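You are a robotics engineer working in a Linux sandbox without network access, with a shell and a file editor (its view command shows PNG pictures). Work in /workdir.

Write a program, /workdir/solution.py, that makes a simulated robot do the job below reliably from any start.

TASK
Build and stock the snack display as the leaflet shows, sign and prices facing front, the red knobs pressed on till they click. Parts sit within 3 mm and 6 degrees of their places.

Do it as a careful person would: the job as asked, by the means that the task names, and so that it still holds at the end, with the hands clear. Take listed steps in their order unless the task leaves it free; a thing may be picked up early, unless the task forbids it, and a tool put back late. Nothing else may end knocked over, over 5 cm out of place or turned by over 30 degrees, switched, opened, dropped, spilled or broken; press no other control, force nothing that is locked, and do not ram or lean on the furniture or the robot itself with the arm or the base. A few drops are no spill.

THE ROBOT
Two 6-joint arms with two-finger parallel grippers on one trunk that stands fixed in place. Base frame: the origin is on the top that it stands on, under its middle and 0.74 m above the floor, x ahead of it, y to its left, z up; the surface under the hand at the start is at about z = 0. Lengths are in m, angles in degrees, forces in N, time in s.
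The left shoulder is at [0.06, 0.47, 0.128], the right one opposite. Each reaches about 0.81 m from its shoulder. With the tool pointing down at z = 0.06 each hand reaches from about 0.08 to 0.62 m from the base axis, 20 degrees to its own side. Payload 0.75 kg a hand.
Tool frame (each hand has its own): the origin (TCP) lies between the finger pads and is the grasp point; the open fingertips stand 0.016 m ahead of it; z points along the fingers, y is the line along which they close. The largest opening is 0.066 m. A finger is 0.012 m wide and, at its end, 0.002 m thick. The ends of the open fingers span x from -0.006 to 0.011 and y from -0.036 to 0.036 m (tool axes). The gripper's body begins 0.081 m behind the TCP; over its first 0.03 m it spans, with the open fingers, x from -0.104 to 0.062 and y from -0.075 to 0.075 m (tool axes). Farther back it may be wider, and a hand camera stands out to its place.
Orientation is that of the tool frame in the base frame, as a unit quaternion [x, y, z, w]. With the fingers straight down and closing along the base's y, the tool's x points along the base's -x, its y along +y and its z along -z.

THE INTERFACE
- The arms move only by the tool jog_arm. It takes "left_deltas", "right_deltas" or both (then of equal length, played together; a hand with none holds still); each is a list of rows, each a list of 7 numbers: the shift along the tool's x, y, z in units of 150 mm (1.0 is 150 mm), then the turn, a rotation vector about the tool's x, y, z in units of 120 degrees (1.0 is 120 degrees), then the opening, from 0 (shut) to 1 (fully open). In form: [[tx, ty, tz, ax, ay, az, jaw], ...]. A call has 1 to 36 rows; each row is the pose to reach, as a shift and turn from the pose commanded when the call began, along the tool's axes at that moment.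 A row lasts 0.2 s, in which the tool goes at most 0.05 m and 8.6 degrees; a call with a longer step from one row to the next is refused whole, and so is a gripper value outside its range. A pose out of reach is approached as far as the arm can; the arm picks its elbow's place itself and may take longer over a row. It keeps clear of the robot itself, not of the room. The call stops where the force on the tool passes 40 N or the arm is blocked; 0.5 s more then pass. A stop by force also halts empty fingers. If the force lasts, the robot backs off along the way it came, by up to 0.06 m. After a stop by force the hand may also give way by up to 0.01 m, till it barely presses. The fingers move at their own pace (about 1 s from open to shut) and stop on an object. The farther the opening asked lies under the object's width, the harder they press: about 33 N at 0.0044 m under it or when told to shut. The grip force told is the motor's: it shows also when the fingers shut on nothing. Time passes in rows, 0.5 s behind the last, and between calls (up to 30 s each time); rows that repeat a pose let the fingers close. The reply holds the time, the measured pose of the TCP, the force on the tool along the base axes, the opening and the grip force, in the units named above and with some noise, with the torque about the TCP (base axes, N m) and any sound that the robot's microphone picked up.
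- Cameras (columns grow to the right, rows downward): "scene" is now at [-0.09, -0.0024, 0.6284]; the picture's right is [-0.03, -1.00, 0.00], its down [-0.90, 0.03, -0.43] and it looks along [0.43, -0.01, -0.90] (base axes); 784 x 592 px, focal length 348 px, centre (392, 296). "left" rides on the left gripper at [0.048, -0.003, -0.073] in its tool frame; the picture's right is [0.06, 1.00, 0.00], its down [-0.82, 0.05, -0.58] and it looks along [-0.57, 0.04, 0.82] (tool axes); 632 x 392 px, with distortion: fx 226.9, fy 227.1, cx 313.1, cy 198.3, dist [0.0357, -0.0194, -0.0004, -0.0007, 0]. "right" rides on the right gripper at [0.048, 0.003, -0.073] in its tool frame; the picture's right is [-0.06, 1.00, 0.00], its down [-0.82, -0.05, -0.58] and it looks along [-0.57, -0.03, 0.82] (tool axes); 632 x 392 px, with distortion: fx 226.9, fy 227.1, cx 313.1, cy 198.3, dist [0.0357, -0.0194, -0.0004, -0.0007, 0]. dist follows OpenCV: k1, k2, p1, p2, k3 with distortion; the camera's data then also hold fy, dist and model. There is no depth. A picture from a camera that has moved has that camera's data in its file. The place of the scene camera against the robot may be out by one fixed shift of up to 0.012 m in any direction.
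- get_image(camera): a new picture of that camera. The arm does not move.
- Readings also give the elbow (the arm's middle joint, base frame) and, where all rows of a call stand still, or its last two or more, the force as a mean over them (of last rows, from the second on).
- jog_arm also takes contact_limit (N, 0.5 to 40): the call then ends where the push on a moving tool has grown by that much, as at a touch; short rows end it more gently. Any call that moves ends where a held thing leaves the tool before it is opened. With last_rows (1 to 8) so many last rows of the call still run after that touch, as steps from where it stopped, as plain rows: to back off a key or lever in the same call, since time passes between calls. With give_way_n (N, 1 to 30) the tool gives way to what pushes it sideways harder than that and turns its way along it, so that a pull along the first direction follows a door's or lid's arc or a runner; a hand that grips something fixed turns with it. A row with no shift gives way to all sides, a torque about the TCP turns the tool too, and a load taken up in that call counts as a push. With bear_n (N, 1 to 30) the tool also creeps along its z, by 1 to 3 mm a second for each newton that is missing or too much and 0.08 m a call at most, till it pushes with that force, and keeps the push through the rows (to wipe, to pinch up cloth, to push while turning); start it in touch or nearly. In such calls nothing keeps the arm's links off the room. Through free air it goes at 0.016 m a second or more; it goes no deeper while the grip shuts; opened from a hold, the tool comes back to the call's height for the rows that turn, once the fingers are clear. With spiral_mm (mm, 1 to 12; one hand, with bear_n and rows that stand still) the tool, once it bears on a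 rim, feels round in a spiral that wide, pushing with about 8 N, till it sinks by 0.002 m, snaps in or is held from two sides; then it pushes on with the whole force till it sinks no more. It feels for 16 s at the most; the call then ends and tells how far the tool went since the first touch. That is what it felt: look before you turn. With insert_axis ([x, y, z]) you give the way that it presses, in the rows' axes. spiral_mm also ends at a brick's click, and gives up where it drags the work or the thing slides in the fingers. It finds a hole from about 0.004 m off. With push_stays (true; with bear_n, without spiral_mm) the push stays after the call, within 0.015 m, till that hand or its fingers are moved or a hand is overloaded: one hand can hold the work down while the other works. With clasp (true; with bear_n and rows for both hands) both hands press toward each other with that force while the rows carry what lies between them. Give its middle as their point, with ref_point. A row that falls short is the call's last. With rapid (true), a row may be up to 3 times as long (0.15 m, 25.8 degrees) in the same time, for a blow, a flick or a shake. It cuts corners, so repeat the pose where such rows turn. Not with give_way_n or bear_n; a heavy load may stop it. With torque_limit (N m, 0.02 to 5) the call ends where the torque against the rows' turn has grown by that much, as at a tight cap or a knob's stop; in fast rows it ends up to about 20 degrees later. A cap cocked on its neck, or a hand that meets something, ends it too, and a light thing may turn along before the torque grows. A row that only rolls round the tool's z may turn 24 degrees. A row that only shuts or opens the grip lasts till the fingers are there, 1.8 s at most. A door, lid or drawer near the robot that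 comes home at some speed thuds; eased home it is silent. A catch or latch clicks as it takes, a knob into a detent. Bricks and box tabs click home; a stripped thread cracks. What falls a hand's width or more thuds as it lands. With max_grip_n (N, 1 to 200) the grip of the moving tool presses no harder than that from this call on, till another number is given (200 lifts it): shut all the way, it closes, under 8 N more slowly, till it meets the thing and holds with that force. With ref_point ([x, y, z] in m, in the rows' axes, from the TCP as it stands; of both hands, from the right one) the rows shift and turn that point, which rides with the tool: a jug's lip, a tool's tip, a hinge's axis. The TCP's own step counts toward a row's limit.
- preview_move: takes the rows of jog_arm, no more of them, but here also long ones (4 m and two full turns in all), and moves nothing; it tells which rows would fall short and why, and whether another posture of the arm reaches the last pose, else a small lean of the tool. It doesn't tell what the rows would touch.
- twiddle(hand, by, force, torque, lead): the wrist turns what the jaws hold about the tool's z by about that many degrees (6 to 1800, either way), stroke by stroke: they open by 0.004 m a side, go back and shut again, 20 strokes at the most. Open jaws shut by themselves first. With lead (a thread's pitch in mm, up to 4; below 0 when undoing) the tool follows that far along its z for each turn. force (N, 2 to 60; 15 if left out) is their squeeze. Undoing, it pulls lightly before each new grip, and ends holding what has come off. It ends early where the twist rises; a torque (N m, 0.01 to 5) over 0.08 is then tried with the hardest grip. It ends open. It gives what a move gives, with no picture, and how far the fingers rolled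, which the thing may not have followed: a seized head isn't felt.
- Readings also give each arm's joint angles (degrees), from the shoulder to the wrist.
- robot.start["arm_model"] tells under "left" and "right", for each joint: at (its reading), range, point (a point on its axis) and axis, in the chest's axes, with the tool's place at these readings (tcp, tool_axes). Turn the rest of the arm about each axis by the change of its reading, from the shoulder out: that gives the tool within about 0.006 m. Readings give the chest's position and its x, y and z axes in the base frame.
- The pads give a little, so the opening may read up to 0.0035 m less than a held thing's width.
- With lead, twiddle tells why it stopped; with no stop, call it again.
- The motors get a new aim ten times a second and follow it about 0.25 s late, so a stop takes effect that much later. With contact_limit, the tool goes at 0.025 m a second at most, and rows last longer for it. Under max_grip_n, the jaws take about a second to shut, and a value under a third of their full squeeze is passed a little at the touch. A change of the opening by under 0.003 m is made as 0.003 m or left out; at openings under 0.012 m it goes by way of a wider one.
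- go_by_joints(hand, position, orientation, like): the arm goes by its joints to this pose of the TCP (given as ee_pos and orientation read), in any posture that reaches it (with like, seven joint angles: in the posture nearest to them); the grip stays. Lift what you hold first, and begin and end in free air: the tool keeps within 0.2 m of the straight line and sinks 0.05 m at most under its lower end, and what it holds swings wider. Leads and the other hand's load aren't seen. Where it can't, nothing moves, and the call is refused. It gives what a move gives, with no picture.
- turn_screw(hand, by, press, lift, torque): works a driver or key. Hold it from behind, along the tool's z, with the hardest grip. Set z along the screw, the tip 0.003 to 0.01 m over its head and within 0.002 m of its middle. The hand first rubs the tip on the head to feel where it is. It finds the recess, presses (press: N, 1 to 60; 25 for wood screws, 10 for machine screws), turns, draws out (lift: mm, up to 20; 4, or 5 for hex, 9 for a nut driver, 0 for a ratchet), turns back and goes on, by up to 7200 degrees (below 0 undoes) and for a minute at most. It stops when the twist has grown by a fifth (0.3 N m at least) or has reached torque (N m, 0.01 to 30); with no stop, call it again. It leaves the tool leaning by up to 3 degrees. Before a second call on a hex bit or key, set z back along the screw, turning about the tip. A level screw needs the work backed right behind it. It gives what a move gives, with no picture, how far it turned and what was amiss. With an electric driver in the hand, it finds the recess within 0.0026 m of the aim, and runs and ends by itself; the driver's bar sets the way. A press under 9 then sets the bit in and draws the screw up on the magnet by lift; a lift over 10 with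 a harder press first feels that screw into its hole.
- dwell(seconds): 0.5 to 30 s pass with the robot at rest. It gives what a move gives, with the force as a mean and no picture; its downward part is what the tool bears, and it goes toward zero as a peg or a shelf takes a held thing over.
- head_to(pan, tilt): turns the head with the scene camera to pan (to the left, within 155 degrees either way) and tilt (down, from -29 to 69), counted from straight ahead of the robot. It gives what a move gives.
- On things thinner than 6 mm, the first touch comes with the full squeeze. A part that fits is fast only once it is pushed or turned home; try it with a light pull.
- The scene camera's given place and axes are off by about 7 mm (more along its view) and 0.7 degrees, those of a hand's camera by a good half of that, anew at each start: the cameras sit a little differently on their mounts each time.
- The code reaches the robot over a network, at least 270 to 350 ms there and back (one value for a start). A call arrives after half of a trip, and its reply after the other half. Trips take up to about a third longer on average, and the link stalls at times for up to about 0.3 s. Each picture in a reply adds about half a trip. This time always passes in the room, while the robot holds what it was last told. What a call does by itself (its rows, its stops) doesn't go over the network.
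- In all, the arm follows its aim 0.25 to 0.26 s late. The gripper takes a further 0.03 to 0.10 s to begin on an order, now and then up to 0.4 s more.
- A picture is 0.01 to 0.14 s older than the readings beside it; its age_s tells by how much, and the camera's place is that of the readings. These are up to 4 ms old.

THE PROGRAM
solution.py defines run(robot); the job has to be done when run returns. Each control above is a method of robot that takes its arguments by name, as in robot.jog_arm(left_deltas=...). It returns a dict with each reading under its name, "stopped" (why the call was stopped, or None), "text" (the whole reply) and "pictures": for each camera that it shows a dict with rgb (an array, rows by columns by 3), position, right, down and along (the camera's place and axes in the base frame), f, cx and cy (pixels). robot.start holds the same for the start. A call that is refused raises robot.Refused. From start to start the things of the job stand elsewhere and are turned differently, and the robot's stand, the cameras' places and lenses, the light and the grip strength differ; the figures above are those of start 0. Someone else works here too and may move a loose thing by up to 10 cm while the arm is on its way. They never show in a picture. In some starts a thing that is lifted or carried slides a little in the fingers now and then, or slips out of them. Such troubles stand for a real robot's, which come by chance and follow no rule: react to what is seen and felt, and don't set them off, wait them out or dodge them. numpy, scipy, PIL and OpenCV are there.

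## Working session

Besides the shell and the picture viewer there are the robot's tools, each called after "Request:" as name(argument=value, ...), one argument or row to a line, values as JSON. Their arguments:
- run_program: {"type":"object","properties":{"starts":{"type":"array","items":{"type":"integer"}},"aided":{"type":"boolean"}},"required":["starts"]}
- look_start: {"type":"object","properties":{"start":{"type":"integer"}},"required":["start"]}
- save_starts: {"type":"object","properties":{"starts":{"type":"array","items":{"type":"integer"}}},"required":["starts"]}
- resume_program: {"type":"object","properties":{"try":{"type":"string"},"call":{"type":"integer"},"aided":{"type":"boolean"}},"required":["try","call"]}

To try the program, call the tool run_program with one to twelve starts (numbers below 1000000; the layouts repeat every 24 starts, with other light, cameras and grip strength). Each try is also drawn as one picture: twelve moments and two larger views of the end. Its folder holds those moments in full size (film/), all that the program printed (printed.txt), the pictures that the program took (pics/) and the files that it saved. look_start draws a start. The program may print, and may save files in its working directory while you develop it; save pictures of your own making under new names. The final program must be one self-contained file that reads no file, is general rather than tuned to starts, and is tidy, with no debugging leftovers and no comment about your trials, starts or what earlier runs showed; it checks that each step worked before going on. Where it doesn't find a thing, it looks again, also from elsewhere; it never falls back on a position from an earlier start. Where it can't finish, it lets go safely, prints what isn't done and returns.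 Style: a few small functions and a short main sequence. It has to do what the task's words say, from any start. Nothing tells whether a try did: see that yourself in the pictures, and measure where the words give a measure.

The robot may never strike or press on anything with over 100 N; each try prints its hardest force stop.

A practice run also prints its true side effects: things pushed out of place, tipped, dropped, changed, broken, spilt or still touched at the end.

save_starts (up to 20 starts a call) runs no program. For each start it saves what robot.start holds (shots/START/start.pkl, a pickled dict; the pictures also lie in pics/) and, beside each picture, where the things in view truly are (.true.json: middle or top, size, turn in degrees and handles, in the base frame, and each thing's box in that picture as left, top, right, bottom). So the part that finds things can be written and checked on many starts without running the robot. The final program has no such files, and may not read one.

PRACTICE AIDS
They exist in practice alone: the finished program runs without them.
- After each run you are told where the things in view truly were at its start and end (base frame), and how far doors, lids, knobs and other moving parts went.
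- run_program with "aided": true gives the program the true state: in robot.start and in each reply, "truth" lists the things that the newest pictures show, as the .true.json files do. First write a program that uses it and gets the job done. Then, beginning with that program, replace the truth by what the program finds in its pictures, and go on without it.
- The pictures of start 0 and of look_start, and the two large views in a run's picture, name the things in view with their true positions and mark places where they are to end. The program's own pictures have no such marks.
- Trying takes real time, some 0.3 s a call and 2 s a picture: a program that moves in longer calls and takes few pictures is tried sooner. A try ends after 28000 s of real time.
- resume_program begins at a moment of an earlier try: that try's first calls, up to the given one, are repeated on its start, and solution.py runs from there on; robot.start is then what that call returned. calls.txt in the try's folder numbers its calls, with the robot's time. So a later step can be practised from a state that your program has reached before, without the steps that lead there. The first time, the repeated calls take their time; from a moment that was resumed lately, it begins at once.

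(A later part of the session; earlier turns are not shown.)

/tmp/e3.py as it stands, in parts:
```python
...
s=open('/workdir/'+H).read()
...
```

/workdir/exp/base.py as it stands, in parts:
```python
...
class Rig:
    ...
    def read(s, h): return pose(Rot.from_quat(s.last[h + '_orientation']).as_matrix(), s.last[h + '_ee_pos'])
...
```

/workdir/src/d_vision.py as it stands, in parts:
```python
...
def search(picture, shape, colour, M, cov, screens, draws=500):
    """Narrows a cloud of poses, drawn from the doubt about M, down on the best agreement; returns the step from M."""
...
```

```bash
cd /workdir && cat > exp/bags.py <<'P'
import sys,re,glob,numpy as np
rows=[];picks=[]
for d in sorted(sum((glob.glob(f'/workdir/runs/{r}_*') for r in sys.argv[1].split(',')),[])):
    L=open(d+'/log.txt').read().split('\n'); grip=None; roll=None; le=None
    for i,l in enumerate(L):
        if m:=re.search(r' pick (.*?) \[.*\] (\w+) (w\S+) lean(-?\d+)',l): grip=(m[1].split()[-1],m[3],int(m[4])); name=m[1].replace(' ','_'); le=None; pre=True
        if grip and pre and (m:=re.search(name+r':(ok|NO)(W*)\(e([\d.]+) p\S+ s(\d+) n(\d+) d([\d.]+)/([\d.]+)',l)): le=m.groups()
        if grip and 'grip 0.0' in l: pre=False
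        if grip and (m:=re.search(r'   in hand \[(.*)\]',l)): picks.append((d[-11:],l.split()[0],grip,le,np.array(m[1].split(),float)))
        if '   roll [' in l: roll=[eval(x) for x in re.findall(r'\[.*?\]',l)]
        if m:=re.search(r'probed (\[.*?\]) F.* rolled True',l): rz=eval(m[1]); j=i
        if m:=re.search(r'probed (\[.*?\]) F.* sunk (\w+)',l):
            piv=[re.search(name+r':\w+\(.*? d([\d.]+)/([\d.]+)',x) for x in L[j:i] if 'look' in x]
            rows.append((d[-11:],l.split()[0],grip,roll[-1][2],roll[-1][2]-roll[-2][2],rz[2],eval(m[1]),m[2]=='True',[float(p[2]) for p in piv if p]))
kind=sys.argv[2]
R=[r for r in rows if r[2][0]==kind]
print(len(R),'sinks; ok',sum(r[7] for r in R))
print('ok: rolled z',np.percentile([r[5] for r in R if r[7]],[0,10,50,90,95,100]),'last step',np.percentile([r[4] for r in R if r[7]],[0,10,50,90,95,100]).round(1),'pivot',np.percentile([max(r[8]+[0]) for r in R if r[7]],[50,75,90,95,100]), 'stages',np.bincount([len(r[8]) for r in R if r[7]]))
for r in R:
    if not r[7] or max(r[8]+[0])>7: print(r[0],r[1],r[2][1:],'cmd z',r[3],'step %.1f'%r[4],'seen z',r[5],'->',r[6],r[7],r[8])
print('poor picks')
for p in picks:
    if p[3] and (float(p[3][2])<.55 or (p[2][0] in('bag','tag','shelf','header') and abs(p[4][[3,5]]).max()>4)): print(*p)
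print(len(picks))
from collections import Counter
print(Counter(p[2][1].split('@')[0]+'@'+p[2][1].split(',')[1] for p in picks if p[2][0]==kind))
P
python exp/bags.py 022,027 bag
```

```text
147 sinks; ok 139
ok: rolled z [-17.4  -10.9   -9.1   -7.28  -5.98  -4.2 ] last step [-9.1 -5.7 -4.5 -3.3 -2.7  0.3] pivot [0.3  0.8  1.3  1.91 6.  ] stages [  0 132   7]
022_start39 398 ('w52@0,75', -30) cmd z -9.4 step -5.5 seen z -8.6 -> [3.3, 4.1, -5.1, 0.8, -0.6, -0.5] False [0.1, 1.0]
022_start47 375 ('w52@0,49', -40) cmd z -4.2 step 1.0 seen z -4.6 -> [-1.0, 2.0, -8.0, 0.9, 0.8, 0.1] False [0.2, 0.1]
027_start49 562 ('w52@0,76', -20) cmd z -4.6 step -1.3 seen z -4.7 -> [0.5, -3.6, -5.3, -13.4, -0.5, 0.1] False [12.0, 19.6, 12.6]
027_start50 666 ('w52@0,76', -20) cmd z -6.6 step -3.8 seen z -7.3 -> [4.4, -1.6, -2.8, -1.4, -0.5, -3.7] False [9.4, 4.6]
027_start50 676 ('w52@0,76', -20) cmd z -7.3 step -5.1 seen z -7.9 -> [2.3, 7.5, -22.5, 6.2, -1.3, 0.4] False [6.2]
027_start50 693 ('w52@0,76', -20) cmd z -7.1 step -0.7 seen z -7.5 -> [-0.8, -2.1, -9.2, -5.3, -0.1, 0.1] False [8.4, 6.3]
027_start50 705 ('w52@0,76', -20) cmd z -8.7 step -4.5 seen z -9.1 -> [3.0, -0.9, -8.9, -5.6, 0.1, -0.5] False [4.3, 6.2]
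027_start53 349 ('w52@0,61', -20) cmd z -4.5 step -0.7 seen z -4.3 -> [1.4, -12.0, -1.9, -28.1, 1.0, -0.1] False [18.6, 29.0]
poor picks
022_start36 525 ('tag', 'w36@0,33', 20) ('ok', '', '0.96', '1', '70', '0.6', '0.1') [-0.1 -3.7 -0.5 -5.8 -0.1 -0.1]
022_start38 636 ('tag', 'w36@0,33', 20) ('ok', '', '0.86', '1', '95', '0.4', '0.2') [ 0.1 -3.7 -1.5 -5.8 -0.   0.2]
022_start38 683 ('tag', 'w36@0,33', 20) ('ok', '', '0.95', '3', '67', '1.0', '0.3') [ 0.2 -1.5 -0.4 -4.8  0.   0.1]
022_start41 580 ('tag', 'w36@0,33', 20) ('ok', '', '0.96', '0', '70', '0.2', '0.1') [-0.4 -4.1 -1.9 -5.5 -0.  -0.1]
027_start50 628 ('bag', 'w52@0,76', -20) ('ok', 'W', '0.45', '11', '147', '6.9', '1.7') [-0.9  3.5  4.2 -7.3  0.5 11. ]
535
Counter({'w52@75': 53, 'w52@61': 42, 'w52@76': 39, 'w52@60': 19, 'w26@37': 11, 'w52@74': 10, 'w52@49': 4, 'w3@86': 4, 'w52@73': 3, 'w52@72': 2, 'w52@50': 2, 'w3@85': 1, 'w26@36': 1, 'w52@59': 1, 'w52@48': 1})
```

```bash
cd /workdir && python - <<'P'
import re,glob,numpy as np,collections
S=collections.defaultdict(list)
for d in sorted(glob.glob('/workdir/runs/02[27]_*')):
    for l in open(d+'/log.txt'):
        if m:=re.search(r' pick (.*?) \[.*\] (\w+) (w\d+)',l): k=m[1].split()[-1]+m[3]
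        if m:=re.search(r'leave; in hand \[(.*)\]',l): S[k].append((np.array(m[1].split(),float),d[-2:],l.split()[0]))
for k,v in S.items():
    A=np.abs([x[0] for x in v]); print(k,len(v),'p90',np.percentile(A,90,0).round(1),'max',A.max(0), [(x[1],x[2],x[0][3:].tolist()) for x in v if abs(x[0][3:]).max()>9])
P
for s in 49 51 52 55 58; do grep -h "TROUBLE" runs/027_start$s/log.txt | cut -c1-110 | sed "s/^/$s /"; done
```

```text
mastw18 48 p90 [7.6 2.1 3.  0.9 3.  0. ] max [16.2  5.6 18.7  2.5  7.6  0.1] []
headerw6 24 p90 [1.7 0.9 3.4 0.6 2.8 0.3] max [2.5 1.1 5.3 1.  3.3 0.7] []
knobw27 48 p90 [2.5 1.1 2.6 3.5 6.3 0.1] max [3.4 1.9 7.6 5.8 6.9 0.2] []
riserw28 48 p90 [2.3 0.6 2.4 0.6 2.2 0.1] max [ 4.1  0.9  3.8  1.5 13.8  0.1] [('54', '270', [-1.5, -13.8, 0.0])]
shelfw40 11 p90 [1.8 0.4 6.2 0.5 1.8 0.2] max [2.2 0.7 9.2 0.7 2.  0.5] []
shelfw13 37 p90 [0.5 1.7 3.1 1.9 0.6 0.6] max [0.8 3.7 8.7 4.4 2.  0.9] []
bagw52 135 p90 [0.7 6.7 4.4 5.7 0.5 0.6] max [ 1.6 42.1 39.4 53.   0.9  1.8] [('42', '373', [-12.1, -0.4, 0.1]), ('46', '480', [-15.5, -0.7, 0.6]), ('49', '589', [-53.0, -0.7, 0.8]), ('49', '727', [-9.5, 0.7, -0.1]), ('50', '730', [-51.5, 0.1, -0.0]), ('51', '446', [-11.0, 0.2, -0.3]), ('55', '418', [-11.2, 0.1, -0.2]), ('57', '543', [-18.2, -0.2, -0.6]), ('58', '555', [-32.1, 0.9, -1.5])]
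tagw36 66 p90 [0.6 2.  2.2 2.6 0.5 0.4] max [1.6 4.6 9.1 7.  4.2 1. ] []
bagw3 4 p90 [5.3 1.6 2.3 1.6 4.3 0.5] max [5.5 1.8 2.3 1.7 4.8 0.6] []
49  217  451.1 TROUBLE in follow : the knob has slipped out of the fingers
49  395  797.7 TROUBLE in follow : the shelf has slipped out of the fingers
49  591 1161.1 TROUBLE in must_follow : the right arm was right hand out of reach, approached as far as the arm c
49  787 1540.0 TROUBLE in run : the pink bag has shifted in the fingers
51  111  248.7 TROUBLE in run : the mast does not go in
51  219  476.0 TROUBLE in pick : the knob is not where it was
52  531 1142.4 TROUBLE in pick : the fingers shut on 7 mm, which is not the pink bag
55  206  474.8 TROUBLE in pick : the riser is not where it was
55  432  949.4 TROUBLE in follow : the blue bag has slipped out of the fingers
58  445  916.5 TROUBLE in follow : the right arm cannot reach that far
```

```bash
cd /workdir && f(){ awk -v a=$2 -v b=$3 '$1>=a && $1<=b' runs/027_start$1/log.txt | grep -v "vote\|glance" | sed -E 's/plinth:[^ ]*(\([^)]*\))?//; s/\(e([0-9.]+) p[0-9.]+ s[0-9]+ n[0-9]+ /(\1 /g; s/(knob|mast|header):NO\([^)]*\)//g; s/F \[[^]]*\]//; s/  +/ /g' | cut -c1-150; echo; }; f 49 536 591 | grep -v "lined up False" | head -50; f 58 515 556 | grep -v "lined up False"| head -40
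```

```text
 536 1073.0 look shelf:ok(0.80 d1.0/0.6) green_bag:ok(0.82 d0.6/1.2)
 538 1076.0 look shelf:ok(0.79 d0.2/0.1) green_bag:ok(0.85 d0.2/0.1)
 540 1079.0 look shelf:ok(0.80 d0.4/0.1) green_bag:ok(0.81 d0.1/0.0)
 546 1086.9 look shelf:ok(0.73 d0.4/0.7) green_bag:ok(0.67 d2.9/1.5)
 546 1086.9 roll [-4.3,2.3,7.5] [0.5,0.1,1.7] [1.7,-1.5,-0.5] [1.2,-0.6,-1.2] [0.0,1.0,-2.7]
 546 1086.9 probed [0.4, -1.2, -3.1, -1.1, -0.2, -0.0] rolled False
 548 1091.6 look shelf:ok(0.76 d1.4/0.7) green_bag:ok(0.90 d3.0/1.2)
 550 1095.0 look shelf:ok(0.82 d0.4/0.1) green_bag:ok(0.90 d0.1/0.1)
 550 1095.0 probed [-5.2, 4.6, 10.6, 10.0, 4.7, -0.2] lined up True
 556 1102.7 look shelf:ok(0.72 d0.6/0.1) green_bag:ok(0.89 d1.0/0.9)
 556 1102.7 roll [-3.1,2.2,9.1] [-1.6,1.4,2.3] [0.5,-0.8,0.1] [-0.3,-1.6,-3.3] [-1.6,-0.1,-4.6]
 556 1102.7 probed [-1.3, -1.0, -4.7, -0.7, 0.2, 0.4] rolled True
 558 1106.4 look shelf:NO(0.23 d0.6/0.2) green_bag:okW(0.71 d14.4/12.0)
 560 1110.6 look shelf:okW(0.53 d8.2/1.1) green_bag:okW(0.88 d21.1/19.6)
 562 1115.8 look shelf:okW(0.57 d5.2/2.7) green_bag:okW(0.89 d12.9/12.6)
 562 1115.8 probed [0.5, -3.6, -5.3, -13.4, -0.5, 0.1] sunk False
 563 1120.9 probed [-3.7, -4.2, 10.7, -9.2, 3.8, -0.0] lined up True
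 565 1122.7 look shelf:ok(0.90 d2.0/1.8) green_bag:ok(0.92 d1.5/0.4)
 567 1126.1 look shelf:ok(0.92 d0.5/0.1) green_bag:ok(0.91 d0.2/0.2)
 569 1129.1 look shelf:ok(0.92 d0.3/0.1) green_bag:ok(0.90 d0.0/0.0)
 575 1136.6 look shelf:ok(0.88 d0.8/0.3) green_bag:ok(0.90 d1.9/1.7)
 575 1136.6 roll [-3.4,-2.5,6.1] [-1.7,-0.8,1.4] [-0.6,-0.2,-0.4] [-0.7,1.1,-0.6] [-0.5,2.0,-0.9]
 575 1136.6 probed [-0.5, 1.3, 0.2, -0.8, 0.2, 0.4] rolled False
 577 1140.5 look shelf:ok(0.89 d0.3/0.2) green_bag:ok(0.88 d1.2/1.2)
 579 1143.2 look shelf:ok(0.92 d0.2/0.1) green_bag:ok(0.88 d0.2/0.3)
 581 1146.2 look shelf:ok(0.94 d0.3/0.2) green_bag:ok(0.90 d0.1/0.1)
 587 1153.7 look shelf:ok(0.87 d1.7/0.4) green_bag:ok(0.90 d0.0/0.0)
 587 1153.7 roll [-2.6,-2.4,9.0] [-1.2,-1.5,2.2] [0.8,0.7,-0.8] [1.2,0.9,-4.5] [0.2,-0.1,-7.9]
 587 1153.7 probed [-0.5, 0.3, -6.7, 0.1, 0.4, 0.2] rolled True
 589 1156.5 look shelf:ok(0.79 d0.2/0.1) green_bag:ok(0.89 d0.2/0.2)
 589 1156.5 probed [-0.2, 1.4, -14.7, 0.0, 0.0, 0.2] sunk True
 589 1156.5 leave; in hand [ 0.9 -42.1 26.3 -53. -0.7 0.8]
 590 1159.1 grip 66.0 -> 65.9 0.1 tool moved [-1.3 -0.3 -1.6]
 591 1161.1 reply {'right hand out of reach, approached as far as the arm can': "row 6 (row 6: the arm would meet the robot's body; short by 0.006 m a
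 591 1161.1 TROUBLE in must_follow : the right arm was right hand out of reach, approached as far as the arm can
 591 1161.1 recover

 516 1072.3 look shelf:ok(0.86 d0.2/0.1) pink_bag:ok(0.67 d0.2/0.3)
 516 1072.3 probed [5.3, 3.7, 10.7, 16.6, -7.6, -0.1] lined up True
 522 1080.6 look shelf:okW(0.44 d2.5/1.8) pink_bag:okW(0.85 d11.9/11.7) green_bag:NO(0.49 d1.8/1.9)
 522 1080.6 roll [2.1,3.4,7.0] [1.3,0.9,4.1] [-1.8,-2.1,0.3] [-1.5,-1.4,-1.8] [-1.3,0.8,-4.6]
 522 1080.6 probed [-2.5, -8.5, -2.5, -11.8, 0.2, -1.1] rolled False
 524 1086.0 look shelf:ok(0.80 d0.2/0.4) pink_bag:ok(0.88 d1.3/0.4)
 526 1089.2 look shelf:ok(0.82 d0.2/0.3) pink_bag:ok(0.89 d0.1/0.1)
 528 1092.3 look shelf:ok(0.84 d0.1/0.2) pink_bag:ok(0.89 d0.0/0.1)
 534 1100.3 look shelf:ok(0.81 d1.2/0.3) pink_bag:ok(0.83 d2.3/1.5)
 534 1100.3 roll [3.5,2.4,9.6] [0.0,0.4,2.1] [-1.2,-0.4,0.1] [-1.9,-1.5,-1.1] [-1.8,-0.3,-3.1]
 534 1100.3 probed [-2.3, -3.9, -2.2, -1.0, 0.3, -0.1] rolled False
 537 1106.6 look shelf:ok(0.83 d0.2/0.1) pink_bag:ok(0.87 d0.3/0.4)
 537 1106.6 probed [4.6, 3.8, 11.8, 15.9, -7.7, 0.3] lined up True
 543 1114.5 look shelf:okW(0.56 d1.5/2.0) pink_bag:okW(0.83 d8.6/7.8) green_bag:NO(0.75 d2.5/2.8)
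 543 1114.5 roll [4.1,1.8,6.9] [0.3,1.3,2.3] [-1.1,-0.6,0.8] [-1.5,-0.3,-0.6] [-0.9,1.8,-4.3]
 543 1114.5 probed [-1.9, -5.1, -0.9, -7.7, -0.1, -2.1] rolled False
 545 1119.4 look shelf:ok(0.94 d0.4/0.3) pink_bag:ok(0.88 d0.2/0.3)
 547 1122.7 look shelf:ok(0.94 d0.2/0.1) pink_bag:ok(0.88 d0.0/0.1)
 547 1122.7 probed [4.9, 3.9, 12.7, 16.5, -7.8, 0.2] lined up True
 553 1130.8 look shelf:ok(0.83 d0.7/1.7) pink_bag:ok(0.83 d1.3/1.1)
 553 1130.8 roll [3.2,2.3,6.5] [0.3,0.9,3.5] [-1.1,-0.8,1.5] [-0.8,-0.6,-3.3] [-0.8,-0.5,-7.5]
 553 1130.8 probed [-0.1, 0.5, -7.8, 0.8, -0.3, 0.4] rolled True
 555 1133.8 look shelf:ok(0.73 d0.5/0.5) pink_bag:ok(0.84 d1.8/1.6)
 555 1133.8 probed [-1.4, 1.3, -15.2, 1.7, -0.2, 0.3] sunk True
 555 1133.8 leave; in hand [ -1.6 -35.8 10.9 -32.1 0.9 -1.5]
 556 1136.7 grip 66.0 -> 66.0 0.2 tool moved [ 1.2 0.4 -2.6]
```

```bash
cd /workdir && ls && wc -l src/*.py && cat src/h_job.py
```

```text
build.sh
dev
exp
leaf.py
pics
runs
shots
solution.py
src
src_019
src_020
src_022
src_027
start0
v
   142 src/a_geometry.py
   122 src/b_parts.py
   165 src/c_belief.py
   244 src/d_vision.py
   342 src/e_world.py
   395 src/f_plan.py
   192 src/g_arm.py
   488 src/h_job.py
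  2090 total


# ---------------------------------------------------------------- the job

class Seat:
    """Where a part goes in. Its mouth lies amid one or two points (mm) of the parts that bear it; it sinks by depth from there."""

    def __init__(self, name, kind, bearers, depth, colour=None):
        self.name, self.kind, self.bearers, self.depth, self.colour = name, kind, bearers, depth * MM, colour
        self.part = None

    def points(self):
        return np.array([carry(seat.part.pose(), np.array([point]) * MM)[0] for seat, point in self.bearers])

    def mouth(self, world):
        points, T = self.points(), world.plinth.pose()
        along = T[:3, :3].T @ (points[-1] - points[0])
        T[:3, 3] = points.mean(0)
        return T @ spin(Z, np.arctan2(along[Y], along[X] + 1e-9))

    def ready(self):
        return not self.part and all(seat.part for seat, _ in self.bearers)

    def takes(self, part):
        return part.kind == self.kind and self.colour in (None, part.colour) and not part.seated

    def home(self, world):
        return self.mouth(world) @ shift(z=-self.depth)

    def fill(self, world, part):
        part.reset(world.plinth, inv(world.plinth.pose()) @ self.home(world), doubt(0.4, 0.4, 0.3, 0.5))
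        part.seated, self.part = True, part


def leaflet_steps(world):
    """The seats, in the order of the leaflet."""
    plinth, hands = Seat('plinth', 'plinth', [], 0), {'left': -1, 'right': 1}
    plinth.part = world.plinth
    masts = [Seat(f'{name} mast', 'mast', [(plinth, (s * MAST_X, MAST_Y, PLATE))], SOCKET) for name, s in hands.items()]
    header = Seat('header', 'header', [(mast, (0, 0, 208)) for mast in masts], 65.5)
    knobs = [Seat(f'{name} knob', 'knob', [(mast, (0, 0, 208))], 10) for name, mast in zip(hands, masts)]
    risers = [Seat(f'{name} riser', 'riser', [(plinth, (s * PEG_X, REAR_ROW, 36))], 14) for name, s in hands.items()]
    shelves = {'lower': Seat('lower shelf', 'shelf', [(plinth, (s * PEG_X, FRONT_ROW, 36)) for s in (-1, 1)], 14),
               'upper': Seat('upper shelf', 'shelf', [(riser, (0, 0, 54)) for riser in risers], 14)}
    bags = [Seat(f'{row} {colour} bag', 'bag', [(shelves[row], (COLUMNS[colour] + s * 26, 0, 24)) for s in (-1, 1)], 16, colour)
            for row in ('upper', 'lower') for colour in ('green', 'pink', 'blue')]
    tags = [Seat(f'{colour} tag', 'tag', [(plinth, (x, TAG_ROW, PLATE))], 12, colour) for colour, x in COLUMNS.items()]
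    return masts + [header] + knobs + risers + list(shelves.values()) + bags + tags


DOWN, AWKWARD, CLEAR = -np.eye(3)[Z], 8, 0.5
LOOKOUTS = np.array([(x, y, 0.02) for x in (0.1, 0.3, 0.52) for y in (-0.38, -0.13, 0.13, 0.38)])


def choose(world, seat):
    """The part for a seat, and its next move."""
    moves, trouble = [], Trouble(f'no {seat.kind} is to be seen')
    for part in filter(seat.takes, world.known()):
        try:
            moves.append((part, plan_move(world, part, seat.home(world), seat.depth + 8 * MM)))
        except Trouble as error:
            trouble = error
    if not moves:
        raise trouble
    return min(moves, key=lambda entry: entry[1].cost)


def next_move(world, seat):
    """Where all parts for a seat are hemmed in, a neighbour has to be moved first."""
    clearings = [make_room(world, part) for part in filter(seat.takes, world.known())]
    return clearings[0] if clearings and all(clearings) else choose(world, seat)


def foresee(world, seats):
    """Builds in thought. Returns a part that the display would be in the way of by its turn, with a move that prevents it."""
    future, seats = copy.deepcopy((world, seats))
    for seat in seats:
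        waiting = list(filter(seat.takes, future.known()))
        if not (waiting and seat.ready()):
            continue
        part, cost = waiting[0], np.inf
        with contextlib.suppress(Trouble):
            part, move = choose(future, seat)
            cost = move.cost
        if cost > AWKWARD:
            with contextlib.suppress(Trouble):
                real = world.parts[future.parts.index(part)]
                early = plan_move(world, real, seat.home(future), seat.depth + 8 * MM, Room.of(future, [part]))
                if early.cost < min(cost - 2, FAR_FETCHED):
                    return real, early
        part.local, part.seated, seat.part = seat.home(future), True, part
    return None


def sits(part, home):
    """A seat holds a part from all sides, so what tells most is whether it has gone down."""
    off, tilt = carry(inv(home), part.middle()[None])[0] - part.shape.middle, step_of(inv(home) @ part.pose())[3:]
    return -8 * MM < off[Z] < 4 * MM and norm(off[:2]) < 5 * MM and norm(tilt[:2 + bool(part.shape.turns)]) < 8 * DEG


class Insertion:
    """Rolls a held part into its seat; where it stands on the rim, lifts it and tries again a little aside, or from another side."""

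    def __init__(self, job, arm, seat, turn):
        self.job, self.world, self.arm, self.part, self.seat, self.turn = job, job.world, arm, arm.load, seat, turn
        self.supports = list(dict.fromkeys([self.world.plinth] + [bearer.part for bearer, _ in seat.bearers]))
        self.aside = np.eye(4)
        self.way = self.entries()[0]

    def entries(self):
        """The ways in for the part as it lies in the fingers now."""
        arm, T = self.arm, self.place(shift(z=-self.seat.depth))
        palm, pads = arm_gaps(Room.of(self.world, [self.part]), arm.side, inverse(arm.side, T), arm.grip.width)
        if palm < -MM or pads < -3 * MM or excess(readings(self.world, arm.side, T)) > DEG:
            raise Trouble(f'the {self.part} has shifted in the fingers')
        return best_entries(self.world, arm.side, self.part, arm.grip.width, self.place)

    def place(self, T):
        """The pose of the hand that holds the part at T over the mouth."""
        return self.seat.mouth(self.world) @ self.aside @ T @ self.turn @ inv(self.part.local)

    def where(self):
        return step_of(inv(self.seat.mouth(self.world) @ self.aside) @ self.part.pose() @ inv(self.turn))

    def height(self):
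        """How far the highest point of the part's foot is over the mouth."""
        off, points, (half_x, half_y) = self.where(), self.seat.points(), TIPS[self.part.kind][:2]
        return off[Z] + abs(off[3]) * half_y * MM + abs(off[4]) * max(half_x * MM, norm(points[-1] - points[0]) / 2)

    def look(self):
        verdicts = self.job.look(self.arm, self.part, *self.supports)
        if {verdicts.get(support) for support in self.supports} - {None} == {False} and self.where()[Z] > 0:
            before = self.seat.points()
            self.job.glance()
            if norm(self.seat.points() - before).max() > 8 * MM:
                raise Trouble(f'the place for the {self.part} is not where it was')

    def come_over(self):
        """Stops nearby, where the load and the fingers hide least of the seat."""
        arm, world, T = self.arm, self.world, self.place(shift(z=10 * MM) @ self.way[0])
        route, best = Route(world, arm.side, arm.grip.width, self.part), (-1, T)
        for offset in [np.zeros(3)] + [np.r_[at, z] * MM for z in (5, 35) for radius in (22, 45) for at in disc(radius, corners=8)]:
            poses = shift(*np.outer([1, 0.6, 0.3], offset).T) @ T
            if within_limits(readings(world, arm.side, poses)).all() and np.all(route.gaps(inverse(arm.side, poses)).T > [15 * MM, 10 * MM, 6 * MM]):
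                sight = np.sqrt(world.sight(arm.side, poses[0], self.supports, self.seat.points())).sum() / (1 + 4 * norm(offset))
                best = max(best, (sight, poses[0]), key=lambda option: option[0])
        arm.travel(best[1])
        self.look()

    def line_up(self, extra=0.0):
        """Comes down to the mouth the way the entry goes on, which takes up the joints' slack."""
        arm, lift = self.arm, shift(z=max(0, 6 * MM + extra - self.where()[Z])) @ self.arm.tool.pose()
        first, second = (self.place(shift(z=extra) @ T) for T in self.way[:2])
        arm.must_follow(arm.line(lift, 5 * MM) + arm.line(first, start=lift) + [arm.tool.reading_for(second)], 0.6, ease=False)
        if not extra:
            self.look()
        return norm(self.where()[:3] - self.way[1, :3, 3]) < 2.2 * MM

    def roll_in(self):
        for k, station in enumerate(self.way[2:], 2):
            if self.arm.step(self.place(station), free=k == 2) or self.where()[Z] > max(station[Z, 3] + 5 * MM, -1.5 * MM):
                break
        self.look()
        return self.height() < -3.5 * MM and norm(self.where()[:2]) < 5 * MM

    def sink(self):
        """Goes down in stages for as long as the part is seen to follow; the last bit it falls by itself."""
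        self.aside, depth = np.eye(4), self.seat.depth
        for stage in range(5):
            before = self.height()
            goal = max(before - (12 + 30 * stage) * MM, -depth - MM)
            self.arm.follow(self.arm.line(self.place(shift(z=goal))), 0.7, ease=False, free=False, contact_limit=25)
            self.look()
            if self.height() < 4.5 * MM - depth or (stage and self.height() > before - 1.5 * MM):
                break
        return self.height() < -min(depth / 2, 12 * MM) and norm(self.where()[:2]) < 5 * MM

    def click(self):
        """Presses harder and harder till the click is heard, and eases off."""
        for force in (14, 20, 26, 32):
            if not self.arm.clicked:
                self.arm.press(force)
        self.arm.press(1, 20)
        if not self.arm.clicked:
            self.look()
        return self.arm.clicked or self.where()[Z] < -9 * MM

    def run(self):
        self.come_over()
        for attempt in range(8):
            if attempt % 2 == 0:
                ways = self.entries()
                self.way = ways[attempt // 2 % len(ways)]
                self.line_up(8 * MM)
            self.aside = shift(*RANDOM.normal(0, 0.25 * MM * min(attempt, 5), 3) * [1, 1, 0.6])
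            any(self.line_up() for _ in range(3))
            hooked = self.roll_in()
            if (hooked or self.arm.clicked) and self.click() if self.part.kind == 'knob' else hooked and self.sink():
                return
        raise Trouble(f'the {self.part} does not go in')


class Job:
    def __init__(self, robot):
        self.robot, start = robot, robot.start
        self.world = World({side: joints_in(start, side) for side in SIDES}, start['pictures'])
        self.arms = {side: Arm(robot, self.world, side) for side in SIDES}
        self.seats, self.upset = leaflet_steps(self.world), False
        self.sign = next(seat for seat in self.seats if seat.kind == 'header')
        for side in SIDES:
            self.world.align_camera(self.world.picture(side, start['pictures'][side]))

    def snap(self, camera):
        return self.world.picture(camera, self.robot.get_image(camera=camera)['pictures'][camera])

    def look(self, arm, *subjects):
        """Takes a picture from a hand, and tells which of the subjects are where they are thought to be."""
        for part in subjects:
            if part is arm.load:
                part.loosen(SLIP / 64, arm.tool.pose())
            else:
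                part.loosen(doubt(0.3, 0.15, 0.15, 0.2) if part.parent else doubt(0.3, 0, 0, 0.2), shift(*part.middle()))
        return self.world.track(self.snap(arm.side), subjects)

    def check(self, arm, part):
        if self.look(arm, part).get(part) is False:
            part.doubted = True
            raise Trouble(f'the {part} is not where it was')

    def glance(self):
        """Checks the loose parts with the scene camera, and finds those that have moved."""
        world, picture = self.world, self.snap('scene')
        for part in world.loose():
            part.loosen(doubt(0.5, 0, 0, 0.3), shift(*part.middle()))
        verdicts = world.track(picture, world.loose())
        for part in world.parts:
            if not part.parent and not verdicts.get(part) and (part in verdicts or not part.known):
                detect(world, picture, part)
            if part is world.plinth and not world.leaflet:
                world.leaflet = find_leaflet(world, picture)
        return picture

    def survey(self):
        for arm in self.arms.values():
            arm.park()
        self.glance()

    def views(self, target, count, toward=None):
        """Takes a hand to views of a point, one after the other; the nearer hand goes first."""
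        for side in sorted(SIDES, key=lambda side: norm(shoulder(side) - target)):
            for T in viewpoints(self.world, side, target, count, toward):
                arm = self.use(side)
                arm.travel(T)
                yield arm

    def search(self, part):
        """Looks from a hand where a part was seen last, and then all over the table."""
        last = part.middle() * [1, 1, 0.2]
        for target in [last, last] + sorted(LOOKOUTS, key=lambda lookout: norm(lookout - last)):
            for arm in itertools.islice(self.views(target, 1), 1):
                picture = self.snap(arm.side)
                mark = self.world.track(picture, [part]).get(part) or 0
                mark = detect(self.world, picture, part, max(0.45, mark + 0.03)) or mark
                if mark > CLEAR and norm(part.middle() - arm.tool.pose()[:3, 3]) < 0.26 + self.world.floor():
                    part.doubted, part.searches = False, 0
                    return
        part.known, part.doubted, part.searches = False, True, part.searches + 1
        raise Trouble(f'the {part} is not to be found')

    def read_print(self, part):
        views = self.views(part.middle(), 2, part.pose()[:3, Y])
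        while part.print_votes < 1 and (arm := next(views, None)):
            self.check(arm, part)
        if part.print_votes < 0.3:
            part.doubted = True
            raise Trouble(f'the print on the {part} is not to be seen')

    def begin(self):
        """Finds all parts, and looks at the plinth from several sides, which tells how the arms' readings are off."""
        for arm in self.arms.values():
            arm.rise()
        self.robot.head_to(pan=0, tilt=58)
        self.survey()
        if not self.world.plinth.known:
            raise Trouble('the plinth is not to be seen')
        for arm in self.views(self.world.plinth.middle(), 3):
            self.check(arm, self.world.plinth)
        self.find_all()

    def find_all(self):
        """Searches for the parts that are in doubt or unseen, the tallest first."""
        for part in sorted(self.world.parts, key=lambda part: -part.shape.middle[Z]):
            if not part.parent and (part.doubted or not part.known) and part.searches < 2:
                with contextlib.suppress(Trouble):
                    self.search(part)

    def use(self, side):
        """Gets the other arm out of the way of this one."""
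        self.arms['left' if side == 'right' else 'right'].park()
        return self.arms[side]

    def grasp(self, arm, part, move):
        def hand(back=0.0):
            return part.pose() @ move.pick_turn @ move.grip.pose @ shift(z=-back)

        facing = part.pose()[:3, Y]
        part.tried[arm.side, move.grip] += 1
        arm.spread(opening_for(move.grip.width, PICK_PLAY))
        arm.travel(hand(move.grip.back))
        self.check(arm, part)
        if facing @ part.pose()[:3, Y] < 0.9 and part.shape.turns:
            raise Trouble(f'the {part} is turned another way')
        if norm(arm.tool.pose()[:3, 3] - hand(move.grip.back)[:3, 3]) > 25 * MM:
            arm.must_follow(arm.line(hand(move.grip.back)))
            self.check(arm, part)
        arm.approach(hand(), hand()[:3, Z] * move.grip.back, 1.8 * MM)
        arm.take(part, move)

    def pick(self, arm, part, move):
        self.grasp(arm, part, move)
        arm.must_follow(arm.line(shift(z=LIFT * (2.2 if part.pose()[Z, 3] > 0.14 else 1)) @ arm.tool.pose()))
        self.look(arm, part)

    def set_down(self, arm, move):
        """Leaves the load at a spot on the table."""
        def over(height):
            return shift(z=height) @ move.spot @ move.put_turn @ inv(part.local)

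        part = arm.load
        arm.travel(over(LIFT))
        self.look(arm, part)
        arm.approach(over(3 * MM), DOWN * 15 * MM, 4 * MM, ease=False)
        arm.step(over(-2 * MM), free=False)
        arm.release(PICK_PLAY)
        part.turn(inv(move.put_turn))
        part.loosen(doubt(1.5, 1.5, 3, 2))
        T = part.pose()
        part.pin(None, shift(*T[:2, 3]) @ spin(Z, np.arctan2(T[Y, X], T[X, X])), doubt(50, 0.2, 0.15, 50))
        arm.back_off()
        self.check(arm, part)

    def shift_part(self, part, move):
        arm = self.use(move.side)
        self.pick(arm, part, move)
        self.set_down(arm, move)
        part.tried[arm.side, move.grip] -= 1

    def insert(self, arm, seat, turn):
        """Brings the load into its seat; one that leaves the fingers right there may have fallen in."""
        part = arm.load
        try:
            Insertion(self, arm, seat, turn).run()
        except Trouble:
            if arm.load or norm(part.pose()[:3, 3] - seat.home(self.world)[:3, 3]) > seat.depth + 15 * MM:
                raise
            part.known, part.doubted = True, False
        self.leave(arm, part, seat)

    def leave(self, arm, part, seat):
        """Lets go of a part in its seat, and checks that it sits there; a knob's click is proof of that."""
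        pressed, level = part.kind == 'knob', (seat.home(self.world) @ arm.grip.pose)[Z, 3]
        arm.release(widest_play(self.world, arm.side, part, arm.grip), 8 * MM * pressed)
        seat.fill(self.world, part)
        arm.back_off(max(0, level + 10 * MM - arm.tool.pose()[Z, 3]) * pressed)
        if not (arm.clicked and pressed):
            self.verify(arm, seat)

    def verify(self, arm, seat):
        """Looks at a seat, from up to three sides; a part that does not sit there counts as loose again."""
        world, part, verdicts = self.world, seat.part, []
        for arm in itertools.chain([arm], itertools.islice(self.views(part.middle(), 2), 2)):
            part.loosen(doubt(1, 6, 2, 2))
            verdicts.append(self.look(arm, part, world.plinth).get(part))
            if verdicts[-1] and sits(part, seat.home(world)):
                break
        else:
            if set(verdicts) != {None}:
                part.attach(None)
                part.seated, part.doubted, seat.part = False, not verdicts[-1], None
                raise Trouble(f'the {part} does not sit in its place')
        seat.fill(world, part)

    def leans(self, picture):
        """Whether the masts have rocked over in their sockets with the header on them; they do not come back by themselves."""
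        world, header = self.world, self.sign.part
        header.loosen(np.diag([0, 0, 0, (4 * DEG) ** 2, 0, 0]), world.plinth.pose() @ shift(y=MAST_Y * MM, z=(PLATE - SOCKET) * MM))
        if world.confirm(picture, header) and not sits(header, self.sign.home(world)):
            return True
        self.sign.fill(world, header)
        return False

    def review(self):
        """Glances over the table; a sign that leans is taken by the header and drawn upright."""
        world, header = self.world, self.sign.part
        for _ in range(4):
            picture = self.glance()
            if not (header and self.leans(picture)):
                return
            take = cheapest(ways_to_take(world, Room.of(world, [header]), header))
            arm = self.use(take.side)
            self.grasp(arm, header, Move(take.cost, take, take))
            with contextlib.suppress(Trouble):
                arm.follow(arm.line(self.sign.home(world) @ inv(header.local), 5 * MM), 0.5, contact_limit=25)
            arm.release(PICK_PLAY)
            self.sign.fill(world, header)
            arm.back_off()
            arm.park()
        raise Trouble('the sign stays leaning')

    def prepare(self):
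        """Moves those parts beforehand that the display would be in the way of."""
        for part in self.world.loose():
            if part.kind in PRINTS:
                self.read_print(part)
        for _ in range(8):
            if not (early := foresee(self.world, self.seats)):
                return
            self.shift_part(*early)
            self.glance()

    def install(self, seat):
        """Brings a part to a seat, setting it down to grip it anew as often as that takes."""
        if seat.part:
            return
        self.review()
        if not any(map(seat.takes, self.world.known())):
            self.search(next(filter(seat.takes, self.world.parts)))
        for _ in range(6):
            if seat.kind in PRINTS:
                self.read_print(next(filter(seat.takes, self.world.known())))
            part, move = next_move(self.world, seat)
            if move.spot is None:
                arm = self.use(move.side)
                self.pick(arm, part, move)
                self.insert(arm, seat, move.put_turn)
                return
            self.shift_part(part, move)
        raise Trouble(f'the {seat.kind} does not get nearer to its place')

    def recover(self):
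        """Empties the hands, and finds out anew where everything is."""
        for arm in self.arms.values():
            arm.settle()
        self.glance()
        self.survey()
        for arm in self.arms.values():
            if arm.load:
                self.set_down(arm, plan_rest(self.world, arm.load, [arm.present_use()]))
        self.find_all()

    def persist(self, step, *arguments, tries=4):
        """Tries a step till it works, and tells whether it did."""
        for _ in range(tries):
            try:
                if self.upset:
                    self.recover()
                    self.upset = False
                step(*arguments)
                return True
            except (Trouble, self.robot.Refused, ValueError, ArithmeticError) as trouble:
                print(f'Trouble: {trouble}')
                self.upset = True
        return False

    def build(self):
        for seat in self.seats:
            if self.world.rearranged:
                self.persist(self.prepare)
                self.world.rearranged = False
            if not self.persist(self.install, seat, tries=8):
                return

    def finish(self):
        """Leaves the hands empty and clear, and tells what is not done."""
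        if not self.persist(self.survey):
            for arm in self.arms.values():
                with contextlib.suppress(Trouble, self.robot.Refused):
                    arm.let_down()
        upright = self.persist(self.review)
        missing = [seat.name for seat in self.seats if not seat.part or (seat is self.sign and not upright)]
        print('Not in place: ' + ', '.join(missing) if missing else 'The display is built and stocked.')


def run(robot):
    job = Job(robot)
    if job.persist(job.begin):
        job.build()
    job.finish()
```

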